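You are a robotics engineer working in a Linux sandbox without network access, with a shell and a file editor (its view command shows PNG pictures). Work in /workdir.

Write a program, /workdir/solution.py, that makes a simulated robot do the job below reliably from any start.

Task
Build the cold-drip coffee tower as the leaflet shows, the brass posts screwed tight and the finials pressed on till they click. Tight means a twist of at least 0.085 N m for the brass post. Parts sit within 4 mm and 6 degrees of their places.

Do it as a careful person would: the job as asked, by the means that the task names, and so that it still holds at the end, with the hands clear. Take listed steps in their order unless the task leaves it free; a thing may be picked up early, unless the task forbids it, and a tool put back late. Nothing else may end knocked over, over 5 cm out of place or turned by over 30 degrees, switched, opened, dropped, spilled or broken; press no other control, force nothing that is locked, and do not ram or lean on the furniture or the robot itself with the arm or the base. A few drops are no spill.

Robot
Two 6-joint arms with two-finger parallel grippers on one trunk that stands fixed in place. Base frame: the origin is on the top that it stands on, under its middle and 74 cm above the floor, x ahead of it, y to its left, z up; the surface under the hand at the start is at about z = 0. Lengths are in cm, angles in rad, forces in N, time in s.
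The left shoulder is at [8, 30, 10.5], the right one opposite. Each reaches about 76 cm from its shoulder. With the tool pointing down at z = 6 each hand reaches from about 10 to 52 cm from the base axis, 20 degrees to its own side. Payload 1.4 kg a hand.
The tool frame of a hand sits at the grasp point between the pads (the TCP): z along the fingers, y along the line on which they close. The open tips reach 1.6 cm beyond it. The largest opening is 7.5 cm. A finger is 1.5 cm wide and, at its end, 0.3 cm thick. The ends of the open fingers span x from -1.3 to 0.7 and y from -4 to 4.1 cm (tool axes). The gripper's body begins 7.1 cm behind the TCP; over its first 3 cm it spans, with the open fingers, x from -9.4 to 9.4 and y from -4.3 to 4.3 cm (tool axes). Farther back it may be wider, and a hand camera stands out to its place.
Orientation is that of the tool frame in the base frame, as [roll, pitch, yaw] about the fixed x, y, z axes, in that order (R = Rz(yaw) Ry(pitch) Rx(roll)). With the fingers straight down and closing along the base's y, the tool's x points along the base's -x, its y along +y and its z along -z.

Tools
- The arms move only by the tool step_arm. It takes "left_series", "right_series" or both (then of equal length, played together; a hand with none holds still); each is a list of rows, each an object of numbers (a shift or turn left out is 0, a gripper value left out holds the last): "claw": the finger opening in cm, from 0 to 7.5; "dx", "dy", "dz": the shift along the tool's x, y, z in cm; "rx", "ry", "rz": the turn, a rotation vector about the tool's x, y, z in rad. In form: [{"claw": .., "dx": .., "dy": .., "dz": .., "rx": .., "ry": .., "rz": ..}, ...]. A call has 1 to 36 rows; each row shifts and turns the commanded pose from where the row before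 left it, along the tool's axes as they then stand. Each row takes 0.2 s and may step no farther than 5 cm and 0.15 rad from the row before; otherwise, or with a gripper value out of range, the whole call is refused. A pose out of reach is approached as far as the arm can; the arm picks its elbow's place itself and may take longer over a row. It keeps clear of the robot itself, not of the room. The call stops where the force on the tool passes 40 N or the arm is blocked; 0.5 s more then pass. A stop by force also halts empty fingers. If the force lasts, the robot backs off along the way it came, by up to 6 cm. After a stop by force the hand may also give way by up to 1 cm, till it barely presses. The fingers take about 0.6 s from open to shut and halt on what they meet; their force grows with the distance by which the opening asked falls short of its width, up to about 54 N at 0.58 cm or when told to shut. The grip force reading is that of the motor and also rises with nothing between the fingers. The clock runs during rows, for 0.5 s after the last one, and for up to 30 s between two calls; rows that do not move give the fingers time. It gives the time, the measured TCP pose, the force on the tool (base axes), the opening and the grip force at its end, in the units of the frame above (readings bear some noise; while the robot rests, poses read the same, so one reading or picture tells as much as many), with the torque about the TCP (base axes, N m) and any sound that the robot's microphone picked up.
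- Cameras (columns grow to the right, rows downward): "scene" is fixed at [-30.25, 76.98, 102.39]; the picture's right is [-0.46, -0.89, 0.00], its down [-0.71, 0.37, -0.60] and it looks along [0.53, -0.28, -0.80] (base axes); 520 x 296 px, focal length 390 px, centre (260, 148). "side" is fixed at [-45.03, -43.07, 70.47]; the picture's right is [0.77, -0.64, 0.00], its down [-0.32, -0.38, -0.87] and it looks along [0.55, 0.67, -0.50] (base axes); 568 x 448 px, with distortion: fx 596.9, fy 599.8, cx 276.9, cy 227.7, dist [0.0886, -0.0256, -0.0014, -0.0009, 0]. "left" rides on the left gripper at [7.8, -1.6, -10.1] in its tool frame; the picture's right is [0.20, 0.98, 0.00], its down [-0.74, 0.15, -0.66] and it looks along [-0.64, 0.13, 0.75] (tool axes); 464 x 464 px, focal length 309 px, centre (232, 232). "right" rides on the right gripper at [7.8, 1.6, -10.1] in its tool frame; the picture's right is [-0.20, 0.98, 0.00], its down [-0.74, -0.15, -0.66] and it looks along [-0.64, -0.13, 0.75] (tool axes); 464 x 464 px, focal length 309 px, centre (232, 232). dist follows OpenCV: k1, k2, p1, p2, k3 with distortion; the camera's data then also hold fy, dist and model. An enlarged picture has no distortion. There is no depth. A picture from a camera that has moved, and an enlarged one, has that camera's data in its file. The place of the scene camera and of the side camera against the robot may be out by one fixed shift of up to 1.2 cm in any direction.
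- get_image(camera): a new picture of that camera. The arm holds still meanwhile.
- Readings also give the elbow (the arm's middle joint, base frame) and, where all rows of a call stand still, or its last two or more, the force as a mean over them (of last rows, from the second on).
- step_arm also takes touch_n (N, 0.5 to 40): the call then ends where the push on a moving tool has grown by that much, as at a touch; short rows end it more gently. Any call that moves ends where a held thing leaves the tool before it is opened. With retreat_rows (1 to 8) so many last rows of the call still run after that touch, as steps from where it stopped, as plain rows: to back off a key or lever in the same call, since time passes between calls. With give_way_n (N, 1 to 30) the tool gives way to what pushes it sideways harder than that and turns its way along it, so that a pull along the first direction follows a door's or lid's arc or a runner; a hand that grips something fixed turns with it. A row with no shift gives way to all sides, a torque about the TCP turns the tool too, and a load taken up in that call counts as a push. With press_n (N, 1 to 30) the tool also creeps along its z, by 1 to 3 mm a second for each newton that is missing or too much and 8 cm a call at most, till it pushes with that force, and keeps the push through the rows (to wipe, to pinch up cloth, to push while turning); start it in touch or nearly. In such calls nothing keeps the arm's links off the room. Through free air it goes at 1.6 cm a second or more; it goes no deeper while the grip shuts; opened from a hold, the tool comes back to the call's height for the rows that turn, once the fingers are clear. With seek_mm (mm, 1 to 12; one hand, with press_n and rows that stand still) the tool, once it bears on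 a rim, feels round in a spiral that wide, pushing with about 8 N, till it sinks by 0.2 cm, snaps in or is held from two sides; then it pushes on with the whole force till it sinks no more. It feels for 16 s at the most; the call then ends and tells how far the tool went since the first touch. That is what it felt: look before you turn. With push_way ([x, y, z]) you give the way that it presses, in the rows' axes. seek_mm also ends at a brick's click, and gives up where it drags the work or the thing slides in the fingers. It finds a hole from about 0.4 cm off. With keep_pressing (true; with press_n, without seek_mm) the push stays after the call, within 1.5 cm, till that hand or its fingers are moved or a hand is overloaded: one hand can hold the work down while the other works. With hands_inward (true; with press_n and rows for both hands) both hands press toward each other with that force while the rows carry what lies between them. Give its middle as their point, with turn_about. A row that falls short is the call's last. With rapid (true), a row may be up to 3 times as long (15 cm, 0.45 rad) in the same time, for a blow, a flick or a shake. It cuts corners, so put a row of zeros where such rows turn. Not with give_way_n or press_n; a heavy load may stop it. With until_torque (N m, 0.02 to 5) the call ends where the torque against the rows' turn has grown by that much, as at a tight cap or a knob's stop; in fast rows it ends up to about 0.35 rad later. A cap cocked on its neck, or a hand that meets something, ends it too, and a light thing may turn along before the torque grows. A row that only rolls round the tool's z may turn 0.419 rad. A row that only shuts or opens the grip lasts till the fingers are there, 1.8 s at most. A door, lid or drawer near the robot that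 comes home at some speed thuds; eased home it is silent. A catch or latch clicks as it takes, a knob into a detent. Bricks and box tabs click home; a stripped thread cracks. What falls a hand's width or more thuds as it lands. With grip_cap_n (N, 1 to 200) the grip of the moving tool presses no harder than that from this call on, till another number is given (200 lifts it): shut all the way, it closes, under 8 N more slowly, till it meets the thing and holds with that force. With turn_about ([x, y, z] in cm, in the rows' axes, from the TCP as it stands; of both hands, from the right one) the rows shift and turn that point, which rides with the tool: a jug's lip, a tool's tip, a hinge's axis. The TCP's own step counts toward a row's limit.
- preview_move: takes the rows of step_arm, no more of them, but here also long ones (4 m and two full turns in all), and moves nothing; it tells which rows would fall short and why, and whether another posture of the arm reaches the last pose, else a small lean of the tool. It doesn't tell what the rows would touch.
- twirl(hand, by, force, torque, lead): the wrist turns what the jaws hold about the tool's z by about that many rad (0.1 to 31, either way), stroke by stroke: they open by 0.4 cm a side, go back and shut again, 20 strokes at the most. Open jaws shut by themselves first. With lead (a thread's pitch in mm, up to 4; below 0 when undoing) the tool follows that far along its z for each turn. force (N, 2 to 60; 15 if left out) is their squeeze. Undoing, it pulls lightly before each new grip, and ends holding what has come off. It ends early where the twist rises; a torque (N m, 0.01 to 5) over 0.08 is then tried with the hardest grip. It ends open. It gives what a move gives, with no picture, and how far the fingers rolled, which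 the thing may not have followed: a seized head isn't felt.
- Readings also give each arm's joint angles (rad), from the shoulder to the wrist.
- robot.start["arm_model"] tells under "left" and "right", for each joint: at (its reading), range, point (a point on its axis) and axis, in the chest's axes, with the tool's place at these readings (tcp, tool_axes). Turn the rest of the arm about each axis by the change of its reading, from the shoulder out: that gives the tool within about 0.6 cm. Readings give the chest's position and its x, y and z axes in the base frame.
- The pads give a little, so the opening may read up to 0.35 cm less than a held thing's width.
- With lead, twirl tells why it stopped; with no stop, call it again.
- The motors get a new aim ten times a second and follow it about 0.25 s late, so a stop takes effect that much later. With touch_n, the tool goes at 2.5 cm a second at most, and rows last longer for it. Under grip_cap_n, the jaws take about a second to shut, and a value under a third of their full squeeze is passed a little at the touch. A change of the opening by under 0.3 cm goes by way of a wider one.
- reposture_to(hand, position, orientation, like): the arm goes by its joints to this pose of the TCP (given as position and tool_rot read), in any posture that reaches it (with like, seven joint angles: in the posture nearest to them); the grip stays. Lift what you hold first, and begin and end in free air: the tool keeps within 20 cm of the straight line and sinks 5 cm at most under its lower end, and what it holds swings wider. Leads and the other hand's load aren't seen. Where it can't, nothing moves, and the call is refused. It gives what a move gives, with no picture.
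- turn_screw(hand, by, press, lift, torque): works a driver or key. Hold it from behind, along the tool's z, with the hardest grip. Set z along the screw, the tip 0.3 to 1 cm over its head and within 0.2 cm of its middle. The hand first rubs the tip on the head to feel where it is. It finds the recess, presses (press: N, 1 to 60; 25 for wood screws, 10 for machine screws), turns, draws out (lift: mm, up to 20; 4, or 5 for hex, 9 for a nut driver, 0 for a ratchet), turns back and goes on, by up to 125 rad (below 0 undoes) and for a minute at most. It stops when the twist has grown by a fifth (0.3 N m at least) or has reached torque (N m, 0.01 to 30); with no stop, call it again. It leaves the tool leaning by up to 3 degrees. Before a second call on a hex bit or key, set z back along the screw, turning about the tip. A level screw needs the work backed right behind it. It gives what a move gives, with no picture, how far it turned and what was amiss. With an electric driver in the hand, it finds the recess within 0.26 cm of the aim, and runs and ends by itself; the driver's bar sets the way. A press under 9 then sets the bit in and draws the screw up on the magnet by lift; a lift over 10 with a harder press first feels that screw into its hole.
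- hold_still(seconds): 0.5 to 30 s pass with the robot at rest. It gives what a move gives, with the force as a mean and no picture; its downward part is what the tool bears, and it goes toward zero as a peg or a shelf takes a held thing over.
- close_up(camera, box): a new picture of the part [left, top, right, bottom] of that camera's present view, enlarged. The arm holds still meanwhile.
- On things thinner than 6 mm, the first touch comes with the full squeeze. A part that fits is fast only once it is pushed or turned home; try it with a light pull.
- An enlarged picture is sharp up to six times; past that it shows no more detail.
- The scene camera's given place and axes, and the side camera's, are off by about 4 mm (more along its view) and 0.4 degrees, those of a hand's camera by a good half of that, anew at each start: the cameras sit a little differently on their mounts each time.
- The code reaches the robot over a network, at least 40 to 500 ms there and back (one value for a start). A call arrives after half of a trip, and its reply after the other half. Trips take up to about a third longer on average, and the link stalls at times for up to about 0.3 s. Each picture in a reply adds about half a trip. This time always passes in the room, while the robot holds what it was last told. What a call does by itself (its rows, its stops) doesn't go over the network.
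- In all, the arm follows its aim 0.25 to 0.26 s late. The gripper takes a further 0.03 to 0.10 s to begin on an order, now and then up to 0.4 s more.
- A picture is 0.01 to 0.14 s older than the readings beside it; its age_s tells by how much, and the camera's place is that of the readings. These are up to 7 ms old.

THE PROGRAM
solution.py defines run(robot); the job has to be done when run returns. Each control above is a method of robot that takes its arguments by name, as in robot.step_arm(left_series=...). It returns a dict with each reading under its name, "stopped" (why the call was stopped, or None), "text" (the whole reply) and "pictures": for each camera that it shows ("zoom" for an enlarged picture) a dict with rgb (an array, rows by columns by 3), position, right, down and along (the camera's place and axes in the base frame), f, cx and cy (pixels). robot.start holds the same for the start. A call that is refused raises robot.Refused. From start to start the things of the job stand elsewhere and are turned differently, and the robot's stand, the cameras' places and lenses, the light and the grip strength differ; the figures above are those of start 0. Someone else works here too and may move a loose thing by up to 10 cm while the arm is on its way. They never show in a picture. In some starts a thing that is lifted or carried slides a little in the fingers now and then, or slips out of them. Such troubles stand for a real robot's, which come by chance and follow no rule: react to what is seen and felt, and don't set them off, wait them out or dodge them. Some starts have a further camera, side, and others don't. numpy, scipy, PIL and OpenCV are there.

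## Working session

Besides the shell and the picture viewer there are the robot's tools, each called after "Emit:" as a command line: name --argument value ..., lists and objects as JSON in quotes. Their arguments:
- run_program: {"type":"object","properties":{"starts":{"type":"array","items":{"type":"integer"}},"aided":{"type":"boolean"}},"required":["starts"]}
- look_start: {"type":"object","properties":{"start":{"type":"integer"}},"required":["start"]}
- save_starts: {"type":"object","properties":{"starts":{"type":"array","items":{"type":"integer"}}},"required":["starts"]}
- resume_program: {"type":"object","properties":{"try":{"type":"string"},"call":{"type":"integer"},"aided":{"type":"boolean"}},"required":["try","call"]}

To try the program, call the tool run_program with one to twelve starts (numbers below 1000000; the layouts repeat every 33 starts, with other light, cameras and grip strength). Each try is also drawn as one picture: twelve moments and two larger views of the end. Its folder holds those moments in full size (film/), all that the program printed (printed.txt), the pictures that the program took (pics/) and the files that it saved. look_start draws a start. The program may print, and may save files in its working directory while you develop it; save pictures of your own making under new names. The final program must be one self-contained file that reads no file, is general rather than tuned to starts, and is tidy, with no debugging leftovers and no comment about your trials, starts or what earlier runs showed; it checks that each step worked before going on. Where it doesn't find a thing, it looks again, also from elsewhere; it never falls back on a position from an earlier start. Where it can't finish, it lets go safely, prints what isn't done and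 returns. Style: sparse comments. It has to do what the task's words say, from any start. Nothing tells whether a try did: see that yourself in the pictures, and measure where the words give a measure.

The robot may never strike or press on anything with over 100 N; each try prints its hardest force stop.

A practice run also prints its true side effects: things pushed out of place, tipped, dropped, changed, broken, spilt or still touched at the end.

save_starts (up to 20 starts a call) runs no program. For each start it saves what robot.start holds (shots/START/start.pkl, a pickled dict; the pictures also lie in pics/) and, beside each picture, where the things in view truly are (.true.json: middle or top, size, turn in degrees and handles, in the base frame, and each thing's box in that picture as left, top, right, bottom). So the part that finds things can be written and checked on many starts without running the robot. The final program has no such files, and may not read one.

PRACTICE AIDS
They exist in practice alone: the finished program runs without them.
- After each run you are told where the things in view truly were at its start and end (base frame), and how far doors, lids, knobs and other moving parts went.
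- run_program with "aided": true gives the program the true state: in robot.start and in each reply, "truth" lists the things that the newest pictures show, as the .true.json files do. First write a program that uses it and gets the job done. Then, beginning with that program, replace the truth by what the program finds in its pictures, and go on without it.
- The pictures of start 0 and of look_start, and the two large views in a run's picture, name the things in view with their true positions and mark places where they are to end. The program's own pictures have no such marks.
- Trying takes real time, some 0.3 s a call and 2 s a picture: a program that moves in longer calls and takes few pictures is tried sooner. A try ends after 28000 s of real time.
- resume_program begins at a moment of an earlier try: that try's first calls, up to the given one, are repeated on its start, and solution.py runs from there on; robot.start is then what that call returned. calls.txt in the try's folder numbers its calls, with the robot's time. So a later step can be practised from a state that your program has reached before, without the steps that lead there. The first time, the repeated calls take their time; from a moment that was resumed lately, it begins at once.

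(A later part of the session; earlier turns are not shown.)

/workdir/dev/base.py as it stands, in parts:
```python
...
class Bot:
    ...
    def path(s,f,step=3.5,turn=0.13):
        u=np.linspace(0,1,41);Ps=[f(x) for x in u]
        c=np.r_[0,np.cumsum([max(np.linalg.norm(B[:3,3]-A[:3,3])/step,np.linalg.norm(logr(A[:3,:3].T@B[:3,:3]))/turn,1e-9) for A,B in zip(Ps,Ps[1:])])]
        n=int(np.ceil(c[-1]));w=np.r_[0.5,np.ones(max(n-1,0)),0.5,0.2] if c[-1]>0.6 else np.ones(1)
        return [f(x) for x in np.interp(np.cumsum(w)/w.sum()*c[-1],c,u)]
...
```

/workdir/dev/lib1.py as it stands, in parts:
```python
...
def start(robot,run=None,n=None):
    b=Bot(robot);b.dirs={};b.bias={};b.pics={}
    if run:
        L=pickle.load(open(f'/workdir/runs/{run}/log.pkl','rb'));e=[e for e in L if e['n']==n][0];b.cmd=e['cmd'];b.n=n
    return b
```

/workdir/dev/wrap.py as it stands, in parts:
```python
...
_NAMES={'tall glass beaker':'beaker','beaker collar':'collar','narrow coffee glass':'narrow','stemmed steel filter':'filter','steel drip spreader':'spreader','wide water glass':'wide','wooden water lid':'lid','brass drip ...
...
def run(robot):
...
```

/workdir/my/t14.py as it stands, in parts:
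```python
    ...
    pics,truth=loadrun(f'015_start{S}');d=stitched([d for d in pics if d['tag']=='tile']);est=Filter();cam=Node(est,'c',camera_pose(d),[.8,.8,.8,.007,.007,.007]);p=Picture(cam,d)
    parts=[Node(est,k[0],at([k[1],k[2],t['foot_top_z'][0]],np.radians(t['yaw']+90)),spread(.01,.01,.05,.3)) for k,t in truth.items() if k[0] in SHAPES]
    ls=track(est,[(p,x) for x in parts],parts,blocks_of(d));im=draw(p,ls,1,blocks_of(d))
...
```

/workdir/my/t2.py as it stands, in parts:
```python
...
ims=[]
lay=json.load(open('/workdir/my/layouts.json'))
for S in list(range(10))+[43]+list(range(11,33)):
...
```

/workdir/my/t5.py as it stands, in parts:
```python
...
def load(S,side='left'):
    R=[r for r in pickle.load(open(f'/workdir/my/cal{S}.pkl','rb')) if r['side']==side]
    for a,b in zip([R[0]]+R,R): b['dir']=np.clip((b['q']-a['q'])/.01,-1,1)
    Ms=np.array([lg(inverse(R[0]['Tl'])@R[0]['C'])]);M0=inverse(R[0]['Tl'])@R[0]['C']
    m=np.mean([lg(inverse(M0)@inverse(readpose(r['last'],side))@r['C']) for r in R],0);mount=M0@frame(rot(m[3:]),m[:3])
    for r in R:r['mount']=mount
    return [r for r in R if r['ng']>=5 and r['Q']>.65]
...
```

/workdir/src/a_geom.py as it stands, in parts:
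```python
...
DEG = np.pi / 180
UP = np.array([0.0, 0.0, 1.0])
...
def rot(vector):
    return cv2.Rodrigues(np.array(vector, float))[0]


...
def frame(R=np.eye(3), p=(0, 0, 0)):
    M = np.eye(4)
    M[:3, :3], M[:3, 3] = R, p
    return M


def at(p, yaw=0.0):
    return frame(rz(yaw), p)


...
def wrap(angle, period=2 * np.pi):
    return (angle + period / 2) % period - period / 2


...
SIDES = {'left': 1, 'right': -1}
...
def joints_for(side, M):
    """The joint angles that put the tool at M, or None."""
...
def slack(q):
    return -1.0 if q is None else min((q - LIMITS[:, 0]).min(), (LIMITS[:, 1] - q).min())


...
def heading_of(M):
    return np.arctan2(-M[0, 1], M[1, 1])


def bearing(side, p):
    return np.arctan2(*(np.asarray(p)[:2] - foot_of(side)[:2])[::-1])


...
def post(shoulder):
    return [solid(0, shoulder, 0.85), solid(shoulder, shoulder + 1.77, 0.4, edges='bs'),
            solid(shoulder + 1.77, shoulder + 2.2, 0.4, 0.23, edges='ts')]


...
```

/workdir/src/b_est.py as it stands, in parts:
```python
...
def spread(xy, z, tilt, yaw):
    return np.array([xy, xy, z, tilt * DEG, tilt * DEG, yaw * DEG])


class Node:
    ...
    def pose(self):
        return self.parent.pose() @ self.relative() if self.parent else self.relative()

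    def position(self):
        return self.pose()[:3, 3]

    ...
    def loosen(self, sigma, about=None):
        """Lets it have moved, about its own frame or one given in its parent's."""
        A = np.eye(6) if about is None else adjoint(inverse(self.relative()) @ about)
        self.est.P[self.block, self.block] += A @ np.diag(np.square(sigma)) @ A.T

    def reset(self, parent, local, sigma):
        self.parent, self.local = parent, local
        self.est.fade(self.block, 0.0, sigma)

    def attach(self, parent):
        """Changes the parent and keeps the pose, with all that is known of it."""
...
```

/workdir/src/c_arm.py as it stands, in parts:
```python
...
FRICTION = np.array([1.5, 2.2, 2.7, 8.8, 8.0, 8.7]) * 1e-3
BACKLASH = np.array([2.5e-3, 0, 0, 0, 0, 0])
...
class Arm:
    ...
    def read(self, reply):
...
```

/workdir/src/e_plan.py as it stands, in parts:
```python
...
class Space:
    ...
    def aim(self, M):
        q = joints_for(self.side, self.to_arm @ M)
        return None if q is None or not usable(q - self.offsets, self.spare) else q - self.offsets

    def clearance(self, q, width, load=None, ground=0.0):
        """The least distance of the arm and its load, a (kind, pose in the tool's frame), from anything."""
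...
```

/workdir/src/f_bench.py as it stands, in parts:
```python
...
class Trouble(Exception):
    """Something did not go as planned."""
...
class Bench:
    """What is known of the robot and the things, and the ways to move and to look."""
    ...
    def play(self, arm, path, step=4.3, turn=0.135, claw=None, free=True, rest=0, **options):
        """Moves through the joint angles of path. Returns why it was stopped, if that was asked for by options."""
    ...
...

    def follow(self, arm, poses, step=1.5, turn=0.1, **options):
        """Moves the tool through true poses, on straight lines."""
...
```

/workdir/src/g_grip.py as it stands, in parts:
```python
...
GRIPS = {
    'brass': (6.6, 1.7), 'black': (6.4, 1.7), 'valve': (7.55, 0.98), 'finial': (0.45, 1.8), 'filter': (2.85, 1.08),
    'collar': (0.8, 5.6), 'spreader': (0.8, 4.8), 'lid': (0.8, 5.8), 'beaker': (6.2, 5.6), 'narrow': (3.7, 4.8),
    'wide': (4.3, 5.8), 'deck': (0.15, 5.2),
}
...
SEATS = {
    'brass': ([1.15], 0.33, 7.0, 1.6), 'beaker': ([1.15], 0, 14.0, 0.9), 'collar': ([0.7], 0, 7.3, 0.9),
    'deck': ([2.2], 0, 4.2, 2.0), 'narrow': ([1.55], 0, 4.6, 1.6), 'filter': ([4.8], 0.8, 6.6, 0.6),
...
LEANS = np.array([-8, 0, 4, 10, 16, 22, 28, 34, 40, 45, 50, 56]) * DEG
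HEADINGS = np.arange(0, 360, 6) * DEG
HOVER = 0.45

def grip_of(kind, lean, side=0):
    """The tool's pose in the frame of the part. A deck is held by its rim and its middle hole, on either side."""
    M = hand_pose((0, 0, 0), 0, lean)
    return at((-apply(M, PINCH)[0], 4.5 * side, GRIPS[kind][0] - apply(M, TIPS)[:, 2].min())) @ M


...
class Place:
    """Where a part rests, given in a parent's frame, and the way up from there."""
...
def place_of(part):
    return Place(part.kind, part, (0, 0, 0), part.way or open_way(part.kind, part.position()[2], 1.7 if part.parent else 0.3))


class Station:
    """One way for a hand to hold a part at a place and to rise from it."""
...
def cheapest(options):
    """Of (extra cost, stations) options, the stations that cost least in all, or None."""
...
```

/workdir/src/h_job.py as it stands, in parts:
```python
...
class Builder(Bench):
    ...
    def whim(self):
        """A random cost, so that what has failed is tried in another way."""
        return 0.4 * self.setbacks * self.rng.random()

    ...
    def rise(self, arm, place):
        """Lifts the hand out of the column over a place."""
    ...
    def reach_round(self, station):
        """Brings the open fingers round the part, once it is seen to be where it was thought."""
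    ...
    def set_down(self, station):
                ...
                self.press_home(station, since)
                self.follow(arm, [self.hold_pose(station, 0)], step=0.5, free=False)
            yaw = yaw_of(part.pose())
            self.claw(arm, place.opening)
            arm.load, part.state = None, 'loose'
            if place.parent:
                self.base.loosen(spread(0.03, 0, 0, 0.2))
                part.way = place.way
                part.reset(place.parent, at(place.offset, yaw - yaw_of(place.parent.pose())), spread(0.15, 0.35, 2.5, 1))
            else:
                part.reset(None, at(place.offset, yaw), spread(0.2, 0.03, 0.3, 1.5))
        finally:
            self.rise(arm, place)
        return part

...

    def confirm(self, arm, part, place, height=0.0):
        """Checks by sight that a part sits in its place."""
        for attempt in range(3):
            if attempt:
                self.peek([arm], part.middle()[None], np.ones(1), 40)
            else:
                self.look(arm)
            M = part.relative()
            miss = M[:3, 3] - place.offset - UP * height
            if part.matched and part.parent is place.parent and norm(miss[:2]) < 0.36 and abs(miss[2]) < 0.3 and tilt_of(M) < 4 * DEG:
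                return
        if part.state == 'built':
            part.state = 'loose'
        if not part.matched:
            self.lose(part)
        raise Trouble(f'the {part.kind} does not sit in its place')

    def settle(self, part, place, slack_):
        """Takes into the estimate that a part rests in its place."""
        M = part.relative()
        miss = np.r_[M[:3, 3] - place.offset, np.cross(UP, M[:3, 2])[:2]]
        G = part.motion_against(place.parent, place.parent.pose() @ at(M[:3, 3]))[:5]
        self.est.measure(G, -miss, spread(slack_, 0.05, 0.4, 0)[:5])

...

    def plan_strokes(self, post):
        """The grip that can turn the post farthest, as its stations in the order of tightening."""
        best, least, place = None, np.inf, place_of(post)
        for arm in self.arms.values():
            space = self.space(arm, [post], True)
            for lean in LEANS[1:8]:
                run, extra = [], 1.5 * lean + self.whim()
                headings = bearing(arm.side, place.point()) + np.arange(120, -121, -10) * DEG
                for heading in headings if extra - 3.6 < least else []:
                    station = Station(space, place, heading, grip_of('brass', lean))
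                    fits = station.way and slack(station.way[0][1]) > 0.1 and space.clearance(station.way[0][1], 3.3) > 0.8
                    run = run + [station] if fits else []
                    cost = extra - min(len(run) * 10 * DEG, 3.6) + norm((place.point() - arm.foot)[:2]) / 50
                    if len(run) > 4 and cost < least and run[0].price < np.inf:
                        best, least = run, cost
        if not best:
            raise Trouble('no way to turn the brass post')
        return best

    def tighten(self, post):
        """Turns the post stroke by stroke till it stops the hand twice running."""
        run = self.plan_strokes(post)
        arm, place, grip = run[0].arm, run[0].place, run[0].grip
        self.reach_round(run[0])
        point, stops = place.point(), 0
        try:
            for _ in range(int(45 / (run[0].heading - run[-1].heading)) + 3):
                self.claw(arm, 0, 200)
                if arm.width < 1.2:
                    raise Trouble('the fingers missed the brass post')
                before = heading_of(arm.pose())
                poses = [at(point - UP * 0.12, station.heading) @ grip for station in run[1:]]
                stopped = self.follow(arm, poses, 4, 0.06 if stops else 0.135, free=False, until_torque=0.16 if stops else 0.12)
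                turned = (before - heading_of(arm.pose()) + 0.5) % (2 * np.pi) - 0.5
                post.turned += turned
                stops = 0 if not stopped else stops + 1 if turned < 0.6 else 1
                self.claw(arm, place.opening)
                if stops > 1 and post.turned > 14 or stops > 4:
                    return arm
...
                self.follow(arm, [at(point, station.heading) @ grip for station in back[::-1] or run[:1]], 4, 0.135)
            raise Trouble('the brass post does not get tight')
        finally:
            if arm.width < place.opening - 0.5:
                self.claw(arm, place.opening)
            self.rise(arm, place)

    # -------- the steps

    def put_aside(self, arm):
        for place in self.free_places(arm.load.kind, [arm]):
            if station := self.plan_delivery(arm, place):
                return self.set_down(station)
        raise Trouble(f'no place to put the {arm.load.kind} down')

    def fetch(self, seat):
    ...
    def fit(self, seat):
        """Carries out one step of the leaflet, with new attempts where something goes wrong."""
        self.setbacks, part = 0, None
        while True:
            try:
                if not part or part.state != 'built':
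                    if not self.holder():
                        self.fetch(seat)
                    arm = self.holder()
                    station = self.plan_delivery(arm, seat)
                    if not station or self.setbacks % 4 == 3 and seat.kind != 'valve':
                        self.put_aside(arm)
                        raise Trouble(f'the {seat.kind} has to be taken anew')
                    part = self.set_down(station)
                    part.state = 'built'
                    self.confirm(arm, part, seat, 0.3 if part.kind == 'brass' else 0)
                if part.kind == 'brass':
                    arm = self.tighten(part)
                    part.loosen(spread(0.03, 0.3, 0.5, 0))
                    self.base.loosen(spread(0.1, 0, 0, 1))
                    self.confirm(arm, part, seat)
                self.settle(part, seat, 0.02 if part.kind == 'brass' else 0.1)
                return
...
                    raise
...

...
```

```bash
            except Trouble as trouble:
                self.setbacks += 1
                if self.setbacks > 9:
                    raise
                print(f'{trouble}; trying again')

    def farthest_first(self, points):
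        foot = min((arm.foot for arm in self.arms.values()), key=lambda foot: norm(foot - self.base.position()))
        return np.argsort([-norm((point - foot)[:2]) for point in points])

    def seat_for(self, kind):
        """The next free seat for that kind of part."""
        if kind == 'brass':
            seats = [Place(kind, self.base, (*xy, 2.4)) for xy in BOLTS]
        elif kind == 'deck':
            seats = [Place(kind, self.base, (0, 0, 21.8 if self.built(kind) else 12.0))]
        else:
            below, z = RESTS_ON[kind]
            parents = sorted(self.built(below), key=lambda part: -part.position()[2])
            seats = [Place(kind, parent, (0, 0, z)) for parent in (parents if kind in ('black', 'finial') else parents[:1])]
        seats = [seat for seat in seats if all(norm(part.position() - seat.point()) > 2 for part in self.built(kind))]
        return seats[self.farthest_first([seat.point() for seat in seats])[0]]

    def find_studs(self):
        for _ in range(6):
            if self.base.sharpest < 0.11:
                self.base.state = 'built'
                return
            self.search(lambda: self.base.state != 'missing')
            self.peek(self.arms.values(), np.c_[circle(6, 6), np.zeros(6)] + self.base.middle(), np.ones(6), 36)
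        raise Trouble('the studs of the base are not seen')

    def leave(self):
        """Lets go of whatever is held and takes both hands away from the tower."""
        for arm in self.arms.values():
            with contextlib.suppress(Trouble):
                if arm.load:
                    self.put_aside(arm)
            with contextlib.suppress(Trouble):
                self.make_way(arm, [self.base.position()])


RESTS_ON = {
    'beaker': ('base', 1.25), 'collar': ('beaker', 6.7), 'narrow': ('deck', -0.55), 'filter': ('narrow', 1.8),
    'spreader': ('narrow', 5.9), 'black': ('brass', 10.6), 'finial': ('black', 9.8), 'wide': ('deck', -0.75),
    'valve': ('wide', 0.3), 'lid': ('wide', 6.5),
}
LEAFLET = [*['brass'] * 3, 'beaker', 'collar', 'deck', 'narrow', 'filter', 'spreader', *['black'] * 3, 'deck', *['finial'] * 3,
           'wide', 'valve', 'lid']


def run(robot):
    builder, steps = Builder(robot), list(LEAFLET)
    try:
        builder.survey()
        builder.find_studs()
        while steps:
            builder.fit(builder.seat_for(steps[0]))
            steps.pop(0)
    except (Trouble, robot.Refused) as trouble:
        print(f'Stopped: {trouble}. Not done: {", ".join(steps)}.')
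    builder.leave()
EOF
python - <<'EOF'
import re
def sub(f,a,b,n=1):
    s=open(f).read(); assert s.count(a)>=1,(f,a); open(f,'w').write(s.replace(a,b) if n==0 else s.replace(a,b,n))
sub('src/a_geom.py','import copy\nimport itertools','import contextlib\nimport copy\nimport functools\nimport itertools')
sub('src/a_geom.py',"OPEN = 7.5\n","OPEN, PINCH = 7.5, (-0.1, 0, 0.8)\n")
sub('src/e_plan.py',"ROOMY, FAR = 1.8, 5.0","ROOMY, FAR, CRUISE = 1.8, 5.0, 7.4")
sub('src/e_plan.py',"""    def __init__(self, arm, things, robot, fence):
        self.arm, self.side, self.fence = arm, arm.side, fence""","""    def __init__(self, arm, things, robot, fence, spare):
        self.arm, self.side, self.fence, self.spare = arm, arm.side, fence, spare""")
sub('src/e_plan.py',"def aim(self, M, spare=0.04):","def aim(self, M):")
sub('src/e_plan.py',"usable(q - self.offsets, spare)","usable(q - self.offsets, self.spare)")
sub('src/f_bench.py',"def space(self, arm, without=(), alone=False):","def space(self, arm, without=(), alone=False, spare=0.06):")
sub('src/f_bench.py',"robot, fence)\n","robot, fence, spare)\n")
sub('src/f_bench.py',"a + turn, lean), 0.08))","a + turn, lean)))")
sub('src/f_bench.py','''        """The height to stay above because of things whose places are not known."""
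        return max([0] + [''','''        """The height to travel above, since things may have been moved or not yet found."""
        return max([CRUISE] + [''')
sub('src/f_bench.py',"""        self.state, self.ever_seen, self.matched, self.doubts, self.sharpest, self.fits = 'missing', False, False, 0, np.inf, {}
""","""        self.state, self.ever_seen, self.matched, self.doubts, self.sharpest, self.fits = 'missing', False, False, 0, np.inf, {}
        self.width, self.way, self.turned = 0.0, None, 0.0
""")
sub('src/f_bench.py',"""    def claw(self, arm, opening):
        self.call('step_arm', **{arm.side + '_series': [{'claw': float(opening)}]})
""","""    def claw(self, arm, opening, force=None):
        self.call('step_arm', **{arm.side + '_series': [{'claw': float(opening)}]}, **({'grip_cap_n': force} if force else {}))
""")
sub('src/f_bench.py',"""    def look(self, arm):
        data = self.snap(arm.side)
""","""    def look(self, arm, points=None):
        \"\"\"Looks with a hand's camera, at all that it sees or closely at these points.\"\"\"
        box = None
        if points is not None:
            view = self.views[arm.side]
            uv = np.clip(view.project(points)[0], 0, view.size)
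            size = np.clip(np.ptp(uv, axis=0).max(), view.size.min() / 2.5, view.size.min())
            corner = np.clip((uv.min(0) + uv.max(0) - size) / 2, 0, view.size - size)
            box = np.r_[corner, corner + size] if size < 0.8 * view.size.min() else None
        data = self.snap(arm.side, box)
""")
sub('src/f_bench.py',"""        before, sure = (est.x.copy(), est.P.copy()), self.sure_of(picture.camera)
""","""        if name in SIDES and self.arms[name].load:
            self.notice_slide(picture, self.arms[name].load, blocks)
        before, sure = (est.x.copy(), est.P.copy()), self.sure_of(picture.camera)
""")
sub('src/f_bench.py',"""    def sure_of(self, camera):""","""    def notice_slide(self, picture, part, blocks):
        \"\"\"Lets a held part have slid in the fingers if that fits the picture better.\"\"\"
        x, P, qualities = self.est.x, self.est.P, []
        for sigma in (0 * SLIDE, SLIDE):
            self.est.x, self.est.P = x.copy(), P.copy()
            part.loosen(sigma, at(PINCH))
            qualities.append(sum(line.quality for line in track(self.est, [(picture, part)], self.known(), blocks)))
        self.est.x, self.est.P = x, P
        if qualities[1] > qualities[0] + 0.04:
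            part.loosen(SLIDE, at(PINCH))

    def doubt(self, part):
        part.doubts += 1
        if part.doubts > 1:
            self.lose(part)

    def sure_of(self, camera):""")
sub('src/f_bench.py',"BOLTED = ('base', 'deck')\n","BOLTED = ('base', 'deck')\nSLIDE = np.array([0.5, 0.04, 0.5, 1.5 * DEG, 7 * DEG, 1.5 * DEG])\n")
sub('src/f_bench.py',"member.state, member.doubts, member.sharpest = 'missing', 0, np.inf","member.state, member.doubts, member.sharpest, member.way = 'missing', 0, np.inf, None")
sub('src/h_job.py',", rest=1, touch_n=None)",", rest=1)")
sub('src/h_job.py',"""                back = [station for station in run if station.heading > before - turned + wrap(run[0].heading - before) + run[0].heading - before - wrap(run[0].heading - before)]
""","""                back = [station for station in run if run[0].heading - station.heading < turned - 0.1]
""")
sub('src/h_job.py'," + 0.2 * travel(arm.q, arm.q)","")
EOF
cat > dev/wrap.py <<'EOF'


# ======== development wrapper ========
import pickle, sys, time, traceback, io, os, json
np.set_printoptions(precision=2, suppress=True, linewidth=200)
_G = globals()
CFG = dict(until=99, resume=None, views=True)
#CFG#
_NAMES={'tall glass beaker':'beaker','beaker collar':'collar','narrow coffee glass':'narrow','stemmed steel filter':'filter','steel drip spreader':'spreader','wide water glass':'wide','wooden water lid':'lid','brass drip valve':'valve','round deck':'deck','black post':'black','brass post':'brass','brass finial':'finial'}
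class _P(pickle.Pickler):
    def persistent_id(s, o):
        if isinstance(o, type) and _G.get(o.__name__) is o and o.__module__ == Bench.__module__: return o.__name__
        if isinstance(o, Spy): return '@robot'
class _U(pickle.Unpickler):
    robot = None
    def persistent_load(s, n): return s.robot if n == '@robot' else _G[n]
def _dump(o, f):
    with open(f, 'wb') as h: _P(h).dump(o)
def _load(f, robot=None):
    u = _U(open(f, 'rb')); u.robot = robot; return u.load()
_LOG = [None]
def log(*a):
    if _LOG[0] is None: _LOG[0] = open('log.txt', 'w', buffering=1)
    _print(*a, file=_LOG[0])
_print = print
def print(*a):
    log('##', *a)
class Spy:
    def __init__(s, robot):
        s.r, s.start, s.Refused, s.n, s.t, s.truth, s.pics = robot, robot.start, robot.Refused, 0, 0, None, 0
    def __getattr__(s, name):
        def f(**kw):
            r = getattr(s.r, name)(**kw); s.n += 1
            if 'time_s' in r: s.t = r['time_s']
            if name in ('get_image', 'close_up'): s.truth = r.get('truth'); s.pics += 1
            else:
                side = 'left' if 'left_series' in kw else 'right'
                extra = [l for l in r['text'].split('\n') if l and not l.startswith(('right_', 'left_', 'chest', 'time', 'truth'))]
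                rows = kw.get(side + '_series', [])
                log(f'   {s.n} t{s.t:.0f} {name[:4]} {side[0]} n{len(rows)}', 'claw %.1f' % rows[0]['claw'] if rows and 'claw' in rows[0] else '', {k: v for k, v in kw.items() if 'series' not in k} or '',
                    r[side + '_position'], 'F', r[side + '_contact_force'], 'Tz', r[side + '_wrist_torque'][2], 'w', r[side + '_width'], r[side + '_finger_force'], r['stopped'] or '', ' | '.join(extra)[:300])
            return r
        return f
def _draw(pic, lines, blocks=()):
    sc = 1.5 if pic.size.max() < 700 else 1
    im = cv2.resize(pic.rgb[:, :, ::-1], None, fx=sc, fy=sc, interpolation=cv2.INTER_CUBIC)
    im = np.ascontiguousarray(np.clip(255 * (np.clip(im, 0, 255) / 255.) ** 0.75, 0, 255).astype(np.uint8))
    for l in lines:
        for x, y in l.uv: cv2.circle(im, (int((x * sc - .5) * 16), int((y * sc - .5) * 16)), 9, (0, 255, 0) if l.quality > .42 else (0, 0, 255), -1, cv2.LINE_AA, 4)
        cv2.putText(im, '%s %.2f' % (l.part.kind[:5], l.quality), tuple(int(v) for v in np.clip(l.uv.max(0) * sc, 0, im.shape[1] - 70)), 0, 0.4, (255, 255, 0), 1)
    return im
def _true(b, part):
    c = [t for t in b.robot.truth or [] if _NAMES.get(t['name']) == part.kind]
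    c = [(norm(np.array(t['centre']) - apply(part.pose(), UP * (HEIGHT[part.kind] if part.kind != 'base' else 0) / 2)), t) for t in c]
    return min(c, key=lambda a: a[0])[1] if c else None
_study = Bench.study
def study(b, name, data):
    t0 = time.process_time(); out = _study(b, name, data)
    log(f'   {b.robot.n} look {name} f{data["f"]:.0f} cpu{time.process_time() - t0:.1f}', ' '.join('%s%s:%.2f/%d' % (p.kind[:5], p.state[0].upper(), l.quality, 100 * len(l.uv) / l.whole) for p, l in out.items()) or 'REJECTED', 'MISSING' if b.missing() else '', *[p.kind for p in b.missing()])
    for p in out:
        if p.state == 'held' and (t := _true(b, p)): log('      held est-true', p.middle() - t['centre'], 'tilt est %.1f true' % (tilt_of(p.pose()) / DEG), t['tilt'], 'true', t['centre'])
    if CFG['views']:
        os.makedirs('views', exist_ok=True)
        cv2.imwrite('views/%04d.jpg' % b.robot.n, _draw(Picture(b.cameras[name], data), out.values()), [cv2.IMWRITE_JPEG_QUALITY, 80])
    return out
Bench.study = study
def _say(x):
    if isinstance(x, Station): return 'Station(%s %s h%.0f lean%.0f cost%.1f at %s)' % (x.arm.side, x.place.kind, wrap(x.heading) / DEG, np.arccos(-x.grip[2, 2]) / DEG, x.price, x.place.point())
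    if isinstance(x, Place): return 'Place(%s %s)' % (x.kind, x.point())
    if isinstance(x, Part): return 'Part(%s %s tilt %.1f)' % (x.kind, x.position(), tilt_of(x.pose()) / DEG)
    if isinstance(x, Arm): return x.side
    if isinstance(x, (float, np.floating)): return '%.2f' % x
    if isinstance(x, (list, tuple)) and x and isinstance(x[0], Station): return '[%s .. %s]' % (_say(x[0]), _say(x[-1]))
    if isinstance(x, (bool, int, str, type(None))) or isinstance(x, np.ndarray) and x.size < 4: return str(x)
    return ''
def _trace(cls, name, after=None):
    f = getattr(cls, name)
    def g(b, *a, **k):
        t0 = time.process_time(); log(f' > {name}', *map(_say, a))
        out = f(b, *a, **k)
        if after: log(f' < {name}', _say(out), after(b, *a), 'cpu%.1f' % (time.process_time() - t0))
        return out
    setattr(cls, name, g)
def _off(b, st, *a):
    p = st.arm.load
    return 'off %s tilt %.1f' % (p.position() - st.place.point(), tilt_of(p.pose()) / DEG) if p else ''
for _n in ('take', 'set_down', 'tighten', 'put_aside', 'find_tower', 'peek', 'lose', 'press_home'): _trace(Builder, _n)
for _n in ('line_up', 'lower', 'wiggle'): _trace(Builder, _n, _off)
for _n in ('plan', 'plan_strokes'): _trace(Builder, _n, lambda *a: '')
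_trace(Builder, 'confirm', lambda b, arm, p, pl, *a: 'miss %s tilt %.1f' % (p.relative()[:3, 3] - pl.offset, tilt_of(p.relative()) / DEG))
def run(robot):
    spy = Spy(robot); steps = list(LEAFLET); b = None
    try:
        if CFG['resume']:
            b, steps, spy.n = _load(CFG['resume'], spy)
        else:
            b = Builder(spy); b.survey(); b.find_studs()
            log('SURVEY', spy.n, 't', spy.t, 'pics', spy.pics, 'cpu %.0f' % time.process_time(), *[_say(p) for p in b.parts], 'yaw %.1f' % (yaw_of(b.base.pose()) / DEG))
        while True:
            k = len(LEAFLET) - len(steps)
            _dump((b, steps, spy.n), 'ck%02d.pkl' % k)
            if not steps or k >= CFG['until']: break
            log(f'STEP {k} {steps[0]} call {spy.n} t {spy.t} cpu {time.process_time():.0f}')
            b.fit(b.seat_for(steps[0])); steps.pop(0)
    except (Trouble, robot.Refused) as trouble:
        log(traceback.format_exc()); _print('Stopped:', trouble)
    except Exception:
        log(traceback.format_exc()); _print(traceback.format_exc()[-300:])
    try:
        if b and CFG['until'] > 20: b.leave()
    except Exception: log(traceback.format_exc())
    log('END', len(LEAFLET) - len(steps), 'calls', spy.n, 't', spy.t, 'cpu %.0f' % time.process_time())
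    _print('steps', len(LEAFLET) - len(steps), 'calls', spy.n, 'pics', spy.pics, 'cpu %.0f' % time.process_time())
EOF
cat > dev/mk.py <<'EOF'
import sys,glob
src=''.join(open(f).read() for f in sorted(glob.glob('/workdir/src/[a-z]_*.py')))
if sys.argv[1:]!=['final']: src+=open('/workdir/dev/wrap.py').read().replace('#CFG#','CFG.update(%s)'%','.join(sys.argv[1:]))
compile(src,'solution.py','exec');open('/workdir/solution.py','w').write(src);print(len(src.split('\n')),'lines')
EOF
python dev/mk.py until=0; cat dev/mock0.py; python -c "
import pickle
s=pickle.load(open('/workdir/shots/0/start.pkl','rb'));print(s.keys());print(s['text'][:1500]); print({k:(v['rgb'].shape,v.keys()) for k,v in s['pictures'].items()})"
```

```text
2059 lines
import sys,runpy,pickle,json,numpy as np,os
os.chdir('/tmp');g=runpy.run_path('/workdir/solution.py');globals().update({k:g[k] for k in('T','rot','ik','margin','readpose','Rotation','SG')})
class R:
    def __init__(s,S):
        s.start=pickle.load(open(f'/workdir/shots/{S}/start.pkl','rb'));s.M={k:readpose(s.start,k) for k in SG};s.n=0
        s.truth=json.load(open(f'/workdir/shots/{S}/pics/000_scene.true.json'))['things'];s.start['truth']=s.truth
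    def step_arm(s,**kw):
        for k in SG:
            for r in kw.get(k+'_series',[]):
                s.M[k]=s.M[k]@T(rot([r.get(a,0.) for a in('rx','ry','rz')]),[r.get(a,0) for a in('dx','dy','dz')]);assert margin(k,ik(k,s.M[k]))>-0.01
        return dict(s.start,stopped=None,text='')
    def get_image(s,camera): s.n+=1;return dict(pictures={camera:s.start['pictures'][camera]},truth=s.truth)
    def close_up(s,camera,box): s.n+=1;return dict(pictures={'zoom':s.start['pictures'][camera]},truth=s.truth)
for S in map(int,sys.argv[1:]):
    r=R(S);g['run'](r);print(S,r.n)
dict_keys(['stopped', 'text', 'time_s', 'left_position', 'left_tool_rot', 'left_contact_force', 'left_wrist_torque', 'left_width', 'left_finger_force', 'left_joint angles', 'left_elbow', 'right_position', 'right_tool_rot', 'right_contact_force', 'right_wrist_torque', 'right_width', 'right_finger_force', 'right_joint angles', 'right_elbow', 'chest position', 'chest axes', 'pictures', 'arm_model'])
time_s: 0.0
left_position: [39.98, 29.68, 13.29]
left_tool_rot: [-3.133, 0.009, -3.133]
left_contact_force: [-0.7, 0.2, -0.1]
left_wrist_torque: [-0.03, -0.02, -0.02]
left_width: 7.5
left_finger_force: 0.0
left_joint angles: [0.003, 0.435, 0.0, 1.26, 1.438, 1.562, 0.012]
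left_elbow: [19.05, 30.08, 34.59]
right_position: [39.95, -29.66, 13.02]
right_tool_rot: [3.135, 0.007, 3.133]
right_contact_force: [-1.2, 0.8, 0.4]
right_wrist_torque: [-0.03, 0.0, 0.02]
right_width: 7.52
right_finger_force: 0.1
right_joint angles: [0.003, 0.435, 0.0, 1.271, 1.429, 1.564, 0.014]
right_elbow: [18.89, -29.98, 34.54]
chest position: [0.0, 0.01, 10.51]
chest axes: [[1.0, 0.0, 0.0], [0.0, 1.0, 0.0], [0.0, 0.0, 1.0]]
{'scene': ((296, 520, 3), dict_keys(['position', 'right', 'down', 'along', 'f', 'cx', 'cy', 'age_s', 'rgb'])), 'right': ((464, 464, 3), dict_keys(['position', 'right', 'down', 'along', 'f', 'cx', 'cy', 'age_s', 'rgb'])), 'left': ((464, 464, 3), dict_keys(['position', 'right', 'down', 'along', 'f', 'cx', 'cy', 'age_s', 'rgb'])), 'side': ((448, 568, 3), dict_keys(['position', 'right', 'down', 'along', 'f', 'cx', 'cy', 'fy', 'dist', 'model', 'age_s', 'rgb']))}
```

```bash
cd /workdir; cat > dev/mock.py <<'EOF'
"""kinematic dry run: python dev/mock.py S [S..]; layouts from data/lay/S.pkl (survey) or my/layouts.json"""
import sys,os,subprocess,json,pickle
src=''.join(open(f).read() for f in sorted(__import__('glob').glob('/workdir/src/[a-z]_*.py')))+open('/workdir/dev/wrap.py').read().replace('#CFG#','CFG.update(views=False)')
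open('/tmp/mock_sol.py','w').write(src);exec(compile(src,'/tmp/mock_sol.py','exec'))
class Refused(Exception): pass
class R:
    Refused=Refused
    def __init__(s,S):
        s.start=pickle.load(open(f'/workdir/shots/{S}/start.pkl','rb'));s.t=0
        s.M={k:frame(Rotation.from_euler('xyz',s.start[k+'_tool_rot']).as_matrix(),s.start[k+'_position']) for k in SIDES};s.w={k:7.5 for k in SIDES};s.turn=0
    def step_arm(s,**kw):
        out=dict(s.start,stopped=None,text='');b=s.b
        for k in SIDES:
            rows=kw.get(k+'_series',[]);assert len(rows)<=36
            for r in rows:
                d=np.array([r.get(a,0.) for a in('dx','dy','dz','rx','ry','rz')]);assert norm(d[:3])<=5 and norm(d[3:])<=0.15
                if 'until_torque' in kw:
                    s.turn+=norm(d[3:])
                    if s.turn>20.6: out['stopped']='torque';break
                s.M[k]=s.M[k]@frame(rot(d[3:]),d[:3]);s.t+=0.2
                assert slack(joints_for(k,s.M[k]))>-0.03,(k,joints_for(k,s.M[k]))
                if 'claw' in r:
                    s.w[k]=r['claw']
                    if r['claw']==0: s.w[k]=GRIPS[min([p for p in b.parts if p.kind in GRIPS and (p.state=='loose' or p.kind=='brass')],key=lambda p:norm(p.position()+UP*GRIPS[p.kind][0]-b.arms[k].position())-(4.4 if p.kind=='deck' else 0)).kind][1]
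            if b.arms[k].load and b.arms[k].load.kind=='brass': s.turn=0
            q=joints_for(k,s.M[k]);g=SIDES[k]
            out.update({k+'_position':list(s.M[k][:3,3].round(2)),k+'_tool_rot':list(Rotation.from_matrix(s.M[k][:3,:3]).as_euler('xyz')),k+'_width':s.w[k],k+'_joint angles':[-g*q[0],q[1],0,q[2]+np.pi/2,q[3],g*q[4]+np.pi/2,-g*q[5]]})
            out[k+'_position']=[float(v) for v in out[k+'_position']]
            if b.arms[k].load and b.arms[k].load.kind=='finial': out['text']='click'
        s.t+=0.5;out['time_s']=round(s.t,1)
        return out
    def get_image(s,camera): return dict(pictures={camera:s.start['pictures'][camera]})
    def close_up(s,camera,box): return dict(pictures={'zoom':s.start['pictures'][camera]})
def study(b,name,data):
    for p in b.parts: p.matched=True
    return {}
Bench.study=study
FRICTION[:]=0;BACKLASH[0]=1e-9
_settle=Builder.settle
def layout(S):
    f=f'/workdir/data/lay/{S}.pkl'
    if os.path.exists(f): return pickle.load(open(f,'rb'))
    L=[(_NAMES[t['name']],at((*t['centre'][:2],t['foot_top_z'][0]),np.radians(t['yaw']+90))) for t in json.load(open('/workdir/my/layouts.json'))[str(S)] if t['name'] in _NAMES]
    return L+[('base',at((36.6,37,0))),('brass',at((17.5,55.4,0.8))),('finial',at((50,30,0))),('finial',at((22,10,0))),('rack',at((15.4,52.4,0),np.radians(105)))]
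def survey(b):
    b.robot.r.b=b
    for kind,M in layout(S):
        p=b.rack if kind=='rack' else next(p for p in b.parts if p.kind==kind and p.state=='missing')
        p.reset(None,M,spread(.05,.03,.1,.1));p.state='loose';p.ever_seen=True;p.sharpest=0.05
    for p in b.in_rack: p.attach(b.rack)
    for arm in b.arms.values(): b.play(arm,[arm.q-(0,0.22,0,0,0,0)],claw=OPEN)
Bench.survey=survey
for S in map(int,sys.argv[1:]):
    os.makedirs(f'/tmp/mock{S}',exist_ok=True);os.chdir(f'/tmp/mock{S}');_LOG[0]=None
    _print(S,end=' ');run(R(S))
EOF
export OMP_NUM_THREADS=1; time python dev/mock.py 0; grep -v "step [lr]" /tmp/mock0/log.txt | cut -c1-200 | tail -40
```

```text
0 Stopped: the brass does not sit in its place
steps 0 calls 173 pics 54 cpu 13
 > lower Station(left brass h132 lean28 cost0.3 at [ 2.  50.4  0. ]) -0.05 
 < lower True off [ 0.   -0.   -0.17] tilt 0.0 cpu0.0
## the brass has to be taken anew; trying again
 > plan  Place(brass [42.1 37.   2.4]) 
 < plan [Station(left brass h57 lean22 cost0.2 at [18.9 50.1  0.8]) .. Station(left brass h12 lean22 cost0.5 at [42.1 37.   2.4])]  cpu1.3
 > take Station(left brass h57 lean22 cost0.2 at [18.9 50.1  0.8])
 > set_down Station(left brass h36 lean22 cost0.6 at [42.1 37.   2.4])
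 > line_up Station(left brass h36 lean22 cost0.6 at [42.1 37.   2.4]) 1.60 [0. 0.]
 < line_up None off [-0.   0.   1.6] tilt 0.0 cpu0.0
 > lower Station(left brass h36 lean22 cost0.6 at [42.1 37.   2.4]) 0.33 [0. 0.]
 < lower True off [-0.    0.    0.45] tilt 0.0 cpu0.0
 > confirm left Part(brass [42.1 37.   2.4] tilt 0.0) Place(brass [42.1 37.   2.4]) 0.30
 > peek  [[42.1 37.   8.3]] [1.] 40
 > peek  [[42.1 37.   8.3]] [1.] 40
## the brass does not sit in its place; trying again
 > plan  Place(brass [42.1 37.   2.4]) 
 < plan [Station(left brass h6 lean50 cost0.5 at [42.1 37.   2.4]) .. Station(left brass h12 lean50 cost0.5 at [42.1 37.   2.4])]  cpu0.8
 > take Station(left brass h6 lean50 cost0.5 at [42.1 37.   2.4])
 > set_down Station(left brass h-36 lean50 cost0.9 at [42.1 37.   2.4])
 > line_up Station(left brass h-36 lean50 cost0.9 at [42.1 37.   2.4]) 1.60 [0. 0.]
 < line_up None off [-0.   0.   1.6] tilt 0.0 cpu0.0
 > lower Station(left brass h-36 lean50 cost0.9 at [42.1 37.   2.4]) 0.33 [0. 0.]
 < lower True off [ 0.   -0.    0.45] tilt 0.0 cpu0.0
 > confirm left Part(brass [42.1 37.   2.4] tilt 0.0) Place(brass [42.1 37.   2.4]) 0.30
 > peek  [[42.1 37.   8.3]] [1.] 40
 > peek  [[42.1 37.   8.3]] [1.] 40
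Traceback (most recent call last):
  File "/tmp/mock_sol.py", line 2049, in run
    b.fit(b.seat_for(steps[0])); steps.pop(0)
    ~~~~~^^^^^^^^^^^^^^^^^^^^^^
  File "/tmp/mock_sol.py", line 1876, in fit
    self.confirm(arm, part, seat, 0.3 if part.kind == 'brass' else 0)
    ~~~~~~~~~~~~^^^^^^^^^^^^^^^^^^^^^^^^^^^^^^^^^^^^^^^^^^^^^^^^^^^^^
  File "/tmp/mock_sol.py", line 2025, in g
    out = f(b, *a, **k)
  File "/tmp/mock_sol.py", line 1780, in confirm
    raise Trouble(f'the {part.kind} does not sit in its place')
Trouble: the brass does not sit in its place

END 0 calls 173 t 224.9 cpu 13
real	0m12.876s
user	0m12.640s
sys	0m0.100s
```

```bash
cd /workdir; cat > dev/ed.py <<'EOF'
def sub(f,a,b,n=1):
    f='/workdir/src/'+f if '/' not in f else f
    s=open(f).read(); assert s.count(a)>=1,(f,a); assert n==0 or s.count(a)==1,('ambiguous',a); open(f,'w').write(s.replace(a,b))
def between(f,a,b,new):
    f='/workdir/src/'+f if '/' not in f else f
    s=open(f).read(); assert s.count(a)==1,(f,a,s.count(a)); i=s.index(a); j=s.index(b,i+len(a)) if b else len(s); open(f,'w').write(s[:i]+new+s[j:])
EOF
cat > /tmp/e.py <<'EOF'
exec(open('/workdir/dev/ed.py').read())
sub('g_grip.py',"'brass': ([1.15], 0.33, 7.0, 1.6)","'brass': ([0.82], 0, 6.7, 1.6)")
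sub('g_grip.py',"HOVER = 0.45","HOVER, THREAD = 0.45, 0.33")
sub('h_job.py',"(*xy, 2.4)) for xy","(*xy, 2.4 + THREAD)) for xy")
sub('h_job.py',"self.confirm(arm, part, seat, 0.3 if part.kind == 'brass' else 0)","self.confirm(arm, part, seat)")
sub('h_job.py',"def confirm(self, arm, part, place, height=0.0):","def confirm(self, arm, part, place):")
sub('h_job.py',"place.offset - UP * height","place.offset")
sub('h_job.py',"""                    arm = self.tighten(part)
                    part.loosen(spread(0.03, 0.3, 0.5, 0))
                    self.base.loosen(spread(0.1, 0, 0, 1))
                    self.confirm(arm, part, seat)
                self.settle(part, seat, 0.02 if part.kind == 'brass' else 0.1)
                return""","""                    arm, home = self.tighten(part), Place(seat.kind, self.base, seat.offset - UP * THREAD)
                    part.reset(self.base, at(home.offset), spread(0.05, 0.3, 0.5, 0))
                    self.base.loosen(spread(0.1, 0, 0, 1))
                    self.confirm(arm, part, home)
                    return self.settle(part, home, 0.02)
                return self.settle(part, seat, 0.1)""")
EOF
python /tmp/e.py; export OMP_NUM_THREADS=1; time python dev/mock.py 0; grep -E "^(STEP|##|END| < plan| > set_down|Tr|  File)" /tmp/mock0/log.txt | cut -c1-200 | tail -70
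```

```text
0 steps 19 calls 440 pics 86 cpu 24
STEP 0 brass call 2 t 2.6 cpu 1
 < plan [Station(left brass h39 lean22 cost0.2 at [20.3 44.8  0.8]) .. Station(left brass h12 lean22 cost0.5 at [42.1  37.    2.73])]  cpu1.5
 > set_down Station(left brass h12 lean22 cost0.5 at [42.1  37.    2.73])
 < plan_strokes [Station(left brass h81 lean4 cost1.3 at [42.1  37.    2.73]) .. Station(left brass h-59 lean4 cost1.3 at [42.1  37.    2.73])]  cpu0.2
STEP 1 brass call 60 t 120.6 cpu 3
 < plan [Station(left brass h39 lean22 cost0.3 at [18.9 50.1  0.8]) .. Station(left brass h24 lean22 cost0.4 at [33.85 41.76  2.73])]  cpu1.1
 > set_down Station(left brass h24 lean22 cost0.4 at [33.85 41.76  2.73])
 < plan_strokes [Station(left brass h93 lean0 cost0.9 at [33.85 41.76  2.73]) .. Station(left brass h-47 lean0 cost0.9 at [33.85 41.76  2.73])]  cpu0.3
STEP 2 brass call 118 t 238.2 cpu 6
 < plan [Station(left brass h60 lean22 cost0.3 at [17.5 55.4  0.8]) .. Station(left brass h6 lean22 cost0.3 at [33.85 32.24  2.73])]  cpu0.9
 > set_down Station(left brass h6 lean22 cost0.3 at [33.85 32.24  2.73])
 < plan_strokes [Station(left brass h75 lean0 cost0.8 at [33.85 32.24  2.73]) .. Station(left brass h-65 lean0 cost0.8 at [33.85 32.24  2.73])]  cpu0.2
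STEP 3 beaker call 176 t 357.8 cpu 8
 < plan [Station(left beaker h-82 lean0 cost1.4 at [45.  17.7  0. ]) .. Station(left beaker h0 lean0 cost1.0 at [36.6  37.    1.25])]  cpu0.9
 > set_down Station(left beaker h0 lean0 cost1.0 at [36.6  37.    1.25])
STEP 4 collar call 191 t 382.5 cpu 9
 < plan [Station(left collar h-139 lean34 cost2.5 at [9.2 7.  0. ]) .. Station(left collar h36 lean34 cost2.7 at [36.6  37.    7.95])]  cpu1.3
 > set_down Station(left collar h36 lean34 cost2.7 at [36.6  37.    7.95])
STEP 5 deck call 205 t 405.5 cpu 11
 < plan [Station(left deck h21 lean22 cost0.8 at [36.1 60.1  1.4]) .. Station(left deck h42 lean22 cost0.4 at [36.6 37.  12. ])]  cpu0.8
 > set_down Station(left deck h42 lean22 cost0.4 at [36.6 37.  12. ])
STEP 6 narrow call 221 t 424.3 cpu 12
 < plan [Station(left narrow h-64 lean22 cost0.6 at [24.2 -3.6  0. ]) .. Station(left narrow h12 lean22 cost0.4 at [36.6  37.   11.45])]  cpu0.4
 > set_down Station(left narrow h12 lean22 cost0.4 at [36.6  37.   11.45])
STEP 7 filter call 236 t 444.4 cpu 12
 < plan [Station(left filter h-47 lean22 cost0.8 at [36.9 -0.5  0. ]) .. Station(left filter h18 lean22 cost2.4 at [36.6  37.   13.25])]  cpu0.6
 > set_down Station(left filter h18 lean22 cost2.4 at [36.6  37.   13.25])
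STEP 8 spreader call 254 t 469.6 cpu 13
 < plan [Station(left spreader h-30 lean22 cost1.0 at [26.6 19.1  0. ]) .. Station(left spreader h6 lean22 cost1.7 at [36.6  37.   17.35])]  cpu0.9
 > set_down Station(left spreader h6 lean22 cost1.7 at [36.6  37.   17.35])
STEP 9 black call 268 t 486.2 cpu 14
 < plan [Station(left black h81 lean28 cost0.2 at [14.9 43.3  0.8]) .. Station(left black h12 lean28 cost0.5 at [42.1 37.  13. ])]  cpu0.6
 > set_down Station(left black h12 lean28 cost0.5 at [42.1 37.  13. ])
STEP 10 black call 283 t 507.1 cpu 15
 < plan [Station(left black h87 lean28 cost0.2 at [13.5 48.6  0.8]) .. Station(left black h24 lean28 cost0.4 at [33.85 41.76 13.  ])]  cpu0.5
 > set_down Station(left black h24 lean28 cost0.4 at [33.85 41.76 13.  ])
STEP 11 black call 298 t 526.4 cpu 16
 < plan [Station(left black h75 lean28 cost0.2 at [12.1 53.9  0.8]) .. Station(left black h6 lean28 cost0.3 at [33.85 32.24 13.  ])]  cpu0.3
 > set_down Station(left black h6 lean28 cost0.3 at [33.85 32.24 13.  ])
STEP 12 deck call 313 t 546.9 cpu 16
 < plan [Station(left deck h87 lean34 cost1.5 at [42.1 76.   1.4]) .. Station(left deck h-12 lean34 cost0.5 at [36.6 37.  21.8])]  cpu0.3
 > set_down Station(left deck h-12 lean34 cost0.5 at [36.6 37.  21.8])
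STEP 13 finial call 329 t 567.9 cpu 17
 < plan [Station(left finial h-54 lean28 cost2.3 at [22. 10.  0.]) .. Station(left finial h0 lean28 cost2.0 at [42.1 37.  22.8])]  cpu1.2
 > set_down Station(left finial h0 lean28 cost2.0 at [42.1 37.  22.8])
STEP 14 finial call 345 t 588.1 cpu 18
 < plan [Station(left finial h60 lean40 cost3.1 at [35.5 25.3  0. ]) .. Station(left finial h24 lean40 cost1.8 at [33.85 41.76 22.8 ])]  cpu0.8
 > set_down Station(left finial h24 lean40 cost1.8 at [33.85 41.76 22.8 ])
STEP 15 finial call 361 t 609.5 cpu 19
 < plan [Station(left finial h60 lean28 cost3.3 at [50. 30.  0.]) .. Station(left finial h6 lean28 cost1.8 at [33.85 32.24 22.8 ])]  cpu0.6
 > set_down Station(left finial h6 lean28 cost1.8 at [33.85 32.24 22.8 ])
STEP 16 wide call 377 t 629.3 cpu 20
 < plan [Station(left wide h-34 lean34 cost0.5 at [34.6  8.7  0. ]) .. Station(left wide h6 lean34 cost0.5 at [36.6  37.   21.05])]  cpu0.2
 > set_down Station(left wide h6 lean34 cost0.5 at [36.6  37.   21.05])
STEP 17 valve call 392 t 649.2 cpu 20
 < plan [Station(left valve h75 lean40 cost0.4 at [13.1 60.9  1.1]) .. Station(left valve h18 lean40 cost0.7 at [36.6  37.   21.35])]  cpu0.2
 > set_down Station(left valve h18 lean40 cost0.7 at [36.6  37.   21.35])
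STEP 18 lid call 407 t 670.1 cpu 21
 < plan None  cpu0.3
 < plan [Station(left lid h21 lean22 cost1.0 at [20.7 29.1  0. ]) .. Station(left lid h-60 lean22 cost1.2 at [21.2  2.4  0. ])]  cpu1.8
 < plan [Station(left lid h-60 lean40 cost1.2 at [21.2  2.4  0. ]) .. Station(left lid h18 lean40 cost1.6 at [36.6  37.   27.55])]  cpu0.4
 > set_down Station(left lid h-60 lean22 cost1.2 at [21.2  2.4  0. ])
 < plan [Station(left lid h-60 lean40 cost1.2 at [21.2  2.4  0. ]) .. Station(left lid h18 lean40 cost1.6 at [36.6  37.   27.55])]  cpu0.4
 > set_down Station(left lid h18 lean40 cost1.6 at [36.6  37.   27.55])
END 19 calls 440 t 714.4 cpu 24
real	0m24.465s
user	0m23.912s
sys	0m0.548s
```

```bash
cd /workdir; cat > /tmp/e.py <<'EOF'
exec(open('/workdir/dev/ed.py').read())
between('h_job.py',"    def plan_strokes(self, post):","    # -------- the steps",'''    def plan_strokes(self, post):
        """The station from which the post can be turned farthest, and the headings of a stroke."""
        best, least, place = None, np.inf, place_of(post)
        for arm in self.arms.values():
            space, point = self.space(arm, [post], True), place.point()
            for lean in LEANS[1:8]:
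                run, grip, extra = [], grip_of('brass', lean), 1.5 * lean + self.whim() + norm((point - arm.foot)[:2]) / 50
                for heading in bearing(arm.side, point) + np.arange(120, -121, -10) * DEG if extra - 3.6 < least else []:
                    q = space.aim(at(point, heading) @ grip)
                    run = run + [heading] if q is not None and slack(q) > 0.1 and space.clearance(q, place.opening) > 0.8 else []
                    cost = extra - min(len(run) * 10 * DEG, 3.6)
                    if len(run) > 4 and cost < least:
                        start = cheapest([(0.3 * (run[0] - h), [Station(space, place, h, grip)]) for h in run[::2]])
                        if start:
                            best, least = (start[0], np.array(run)), cost
        if not best:
            raise Trouble('no way to turn the brass post')
        return best

    def tighten(self, post):
        """Turns the post stroke by stroke till it stops the hand twice running."""
        station, sweep = self.plan_strokes(post)
        arm, place, stops = station.arm, station.place, 0

        def heading():
            return sweep.mean() + wrap(heading_of(arm.pose()) - sweep.mean())

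        def turn_to(goal, sink=0.0, turn=0.135, **options):
            headings = np.linspace(heading(), goal, int(abs(goal - heading()) / 0.15) + 2)[1:]
            return self.follow(arm, [at(place.point() - UP * sink, h) @ station.grip for h in headings], 4, turn, **options)

        self.reach_round(station)
        try:
            for _ in range(int(45 / np.ptp(sweep)) + 4):
                if stops == 0 or heading() - sweep[-1] < 0.8:
                    turn_to(sweep[0] if stops == 0 else station.heading + 0.8 * (station.heading - sweep[-1] < 0.8))
                self.claw(arm, 0, 200)
                if arm.width < 1.2:
                    raise Trouble('the fingers missed the brass post')
                before = heading()
                stopped = turn_to(sweep[-1], 0.12, 0.06 if stops else 0.135, free=False, until_torque=0.16 if stops else 0.12)
                post.turned += before - heading()
                stops = 0 if not stopped else stops + 1 if before - heading() < 0.6 else 1
                self.claw(arm, place.opening)
                if stops > 1 and post.turned > 14 or stops > 4:
                    return arm
            raise Trouble('the brass post does not get tight')
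        finally:
            if arm.width < place.opening - 0.5:
                self.claw(arm, place.opening)
            turn_to(station.heading)
            self.rise(arm, place)

''')
sub('h_job.py',"turn_to(sweep[0] if stops == 0 else station.heading + 0.8 * (station.heading - sweep[-1] < 0.8))","turn_to(min(sweep[0], sweep[-1] + 1.2) if stops else sweep[0])")
sub('/workdir/dev/wrap.py',"    if isinstance(x, (list, tuple)) and x and isinstance(x[0], Station): return","    if isinstance(x, tuple) and isinstance(x[-1], np.ndarray): return _say(x[0]) + str(x[1][[0, -1]] / DEG)\n    if isinstance(x, (list, tuple)) and x and isinstance(x[0], Station): return")
EOF
python /tmp/e.py; export OMP_NUM_THREADS=1; time python dev/mock.py 0; grep -E "^(##|END| < plan_s|Tr|  File)" /tmp/mock0/log.txt | cut -c1-200 | tail -70; python dev/mk.py until=1
```

```text
0 steps 19 calls 410 pics 86 cpu 24
 < plan_strokes Station(left brass h61 lean0 cost1.1 at [42.1  37.    2.73])[120.97 -79.03]  cpu0.3
 < plan_strokes Station(left brass h53 lean0 cost0.5 at [33.85 41.76  2.73])[132.9 -67.1]  cpu0.1
 < plan_strokes Station(left brass h45 lean0 cost0.5 at [33.85 32.24  2.73])[124.59 -75.41]  cpu0.2
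END 19 calls 410 t 680.8 cpu 24
2066 lines
real	0m24.329s
user	0m23.913s
sys	0m0.344s
```

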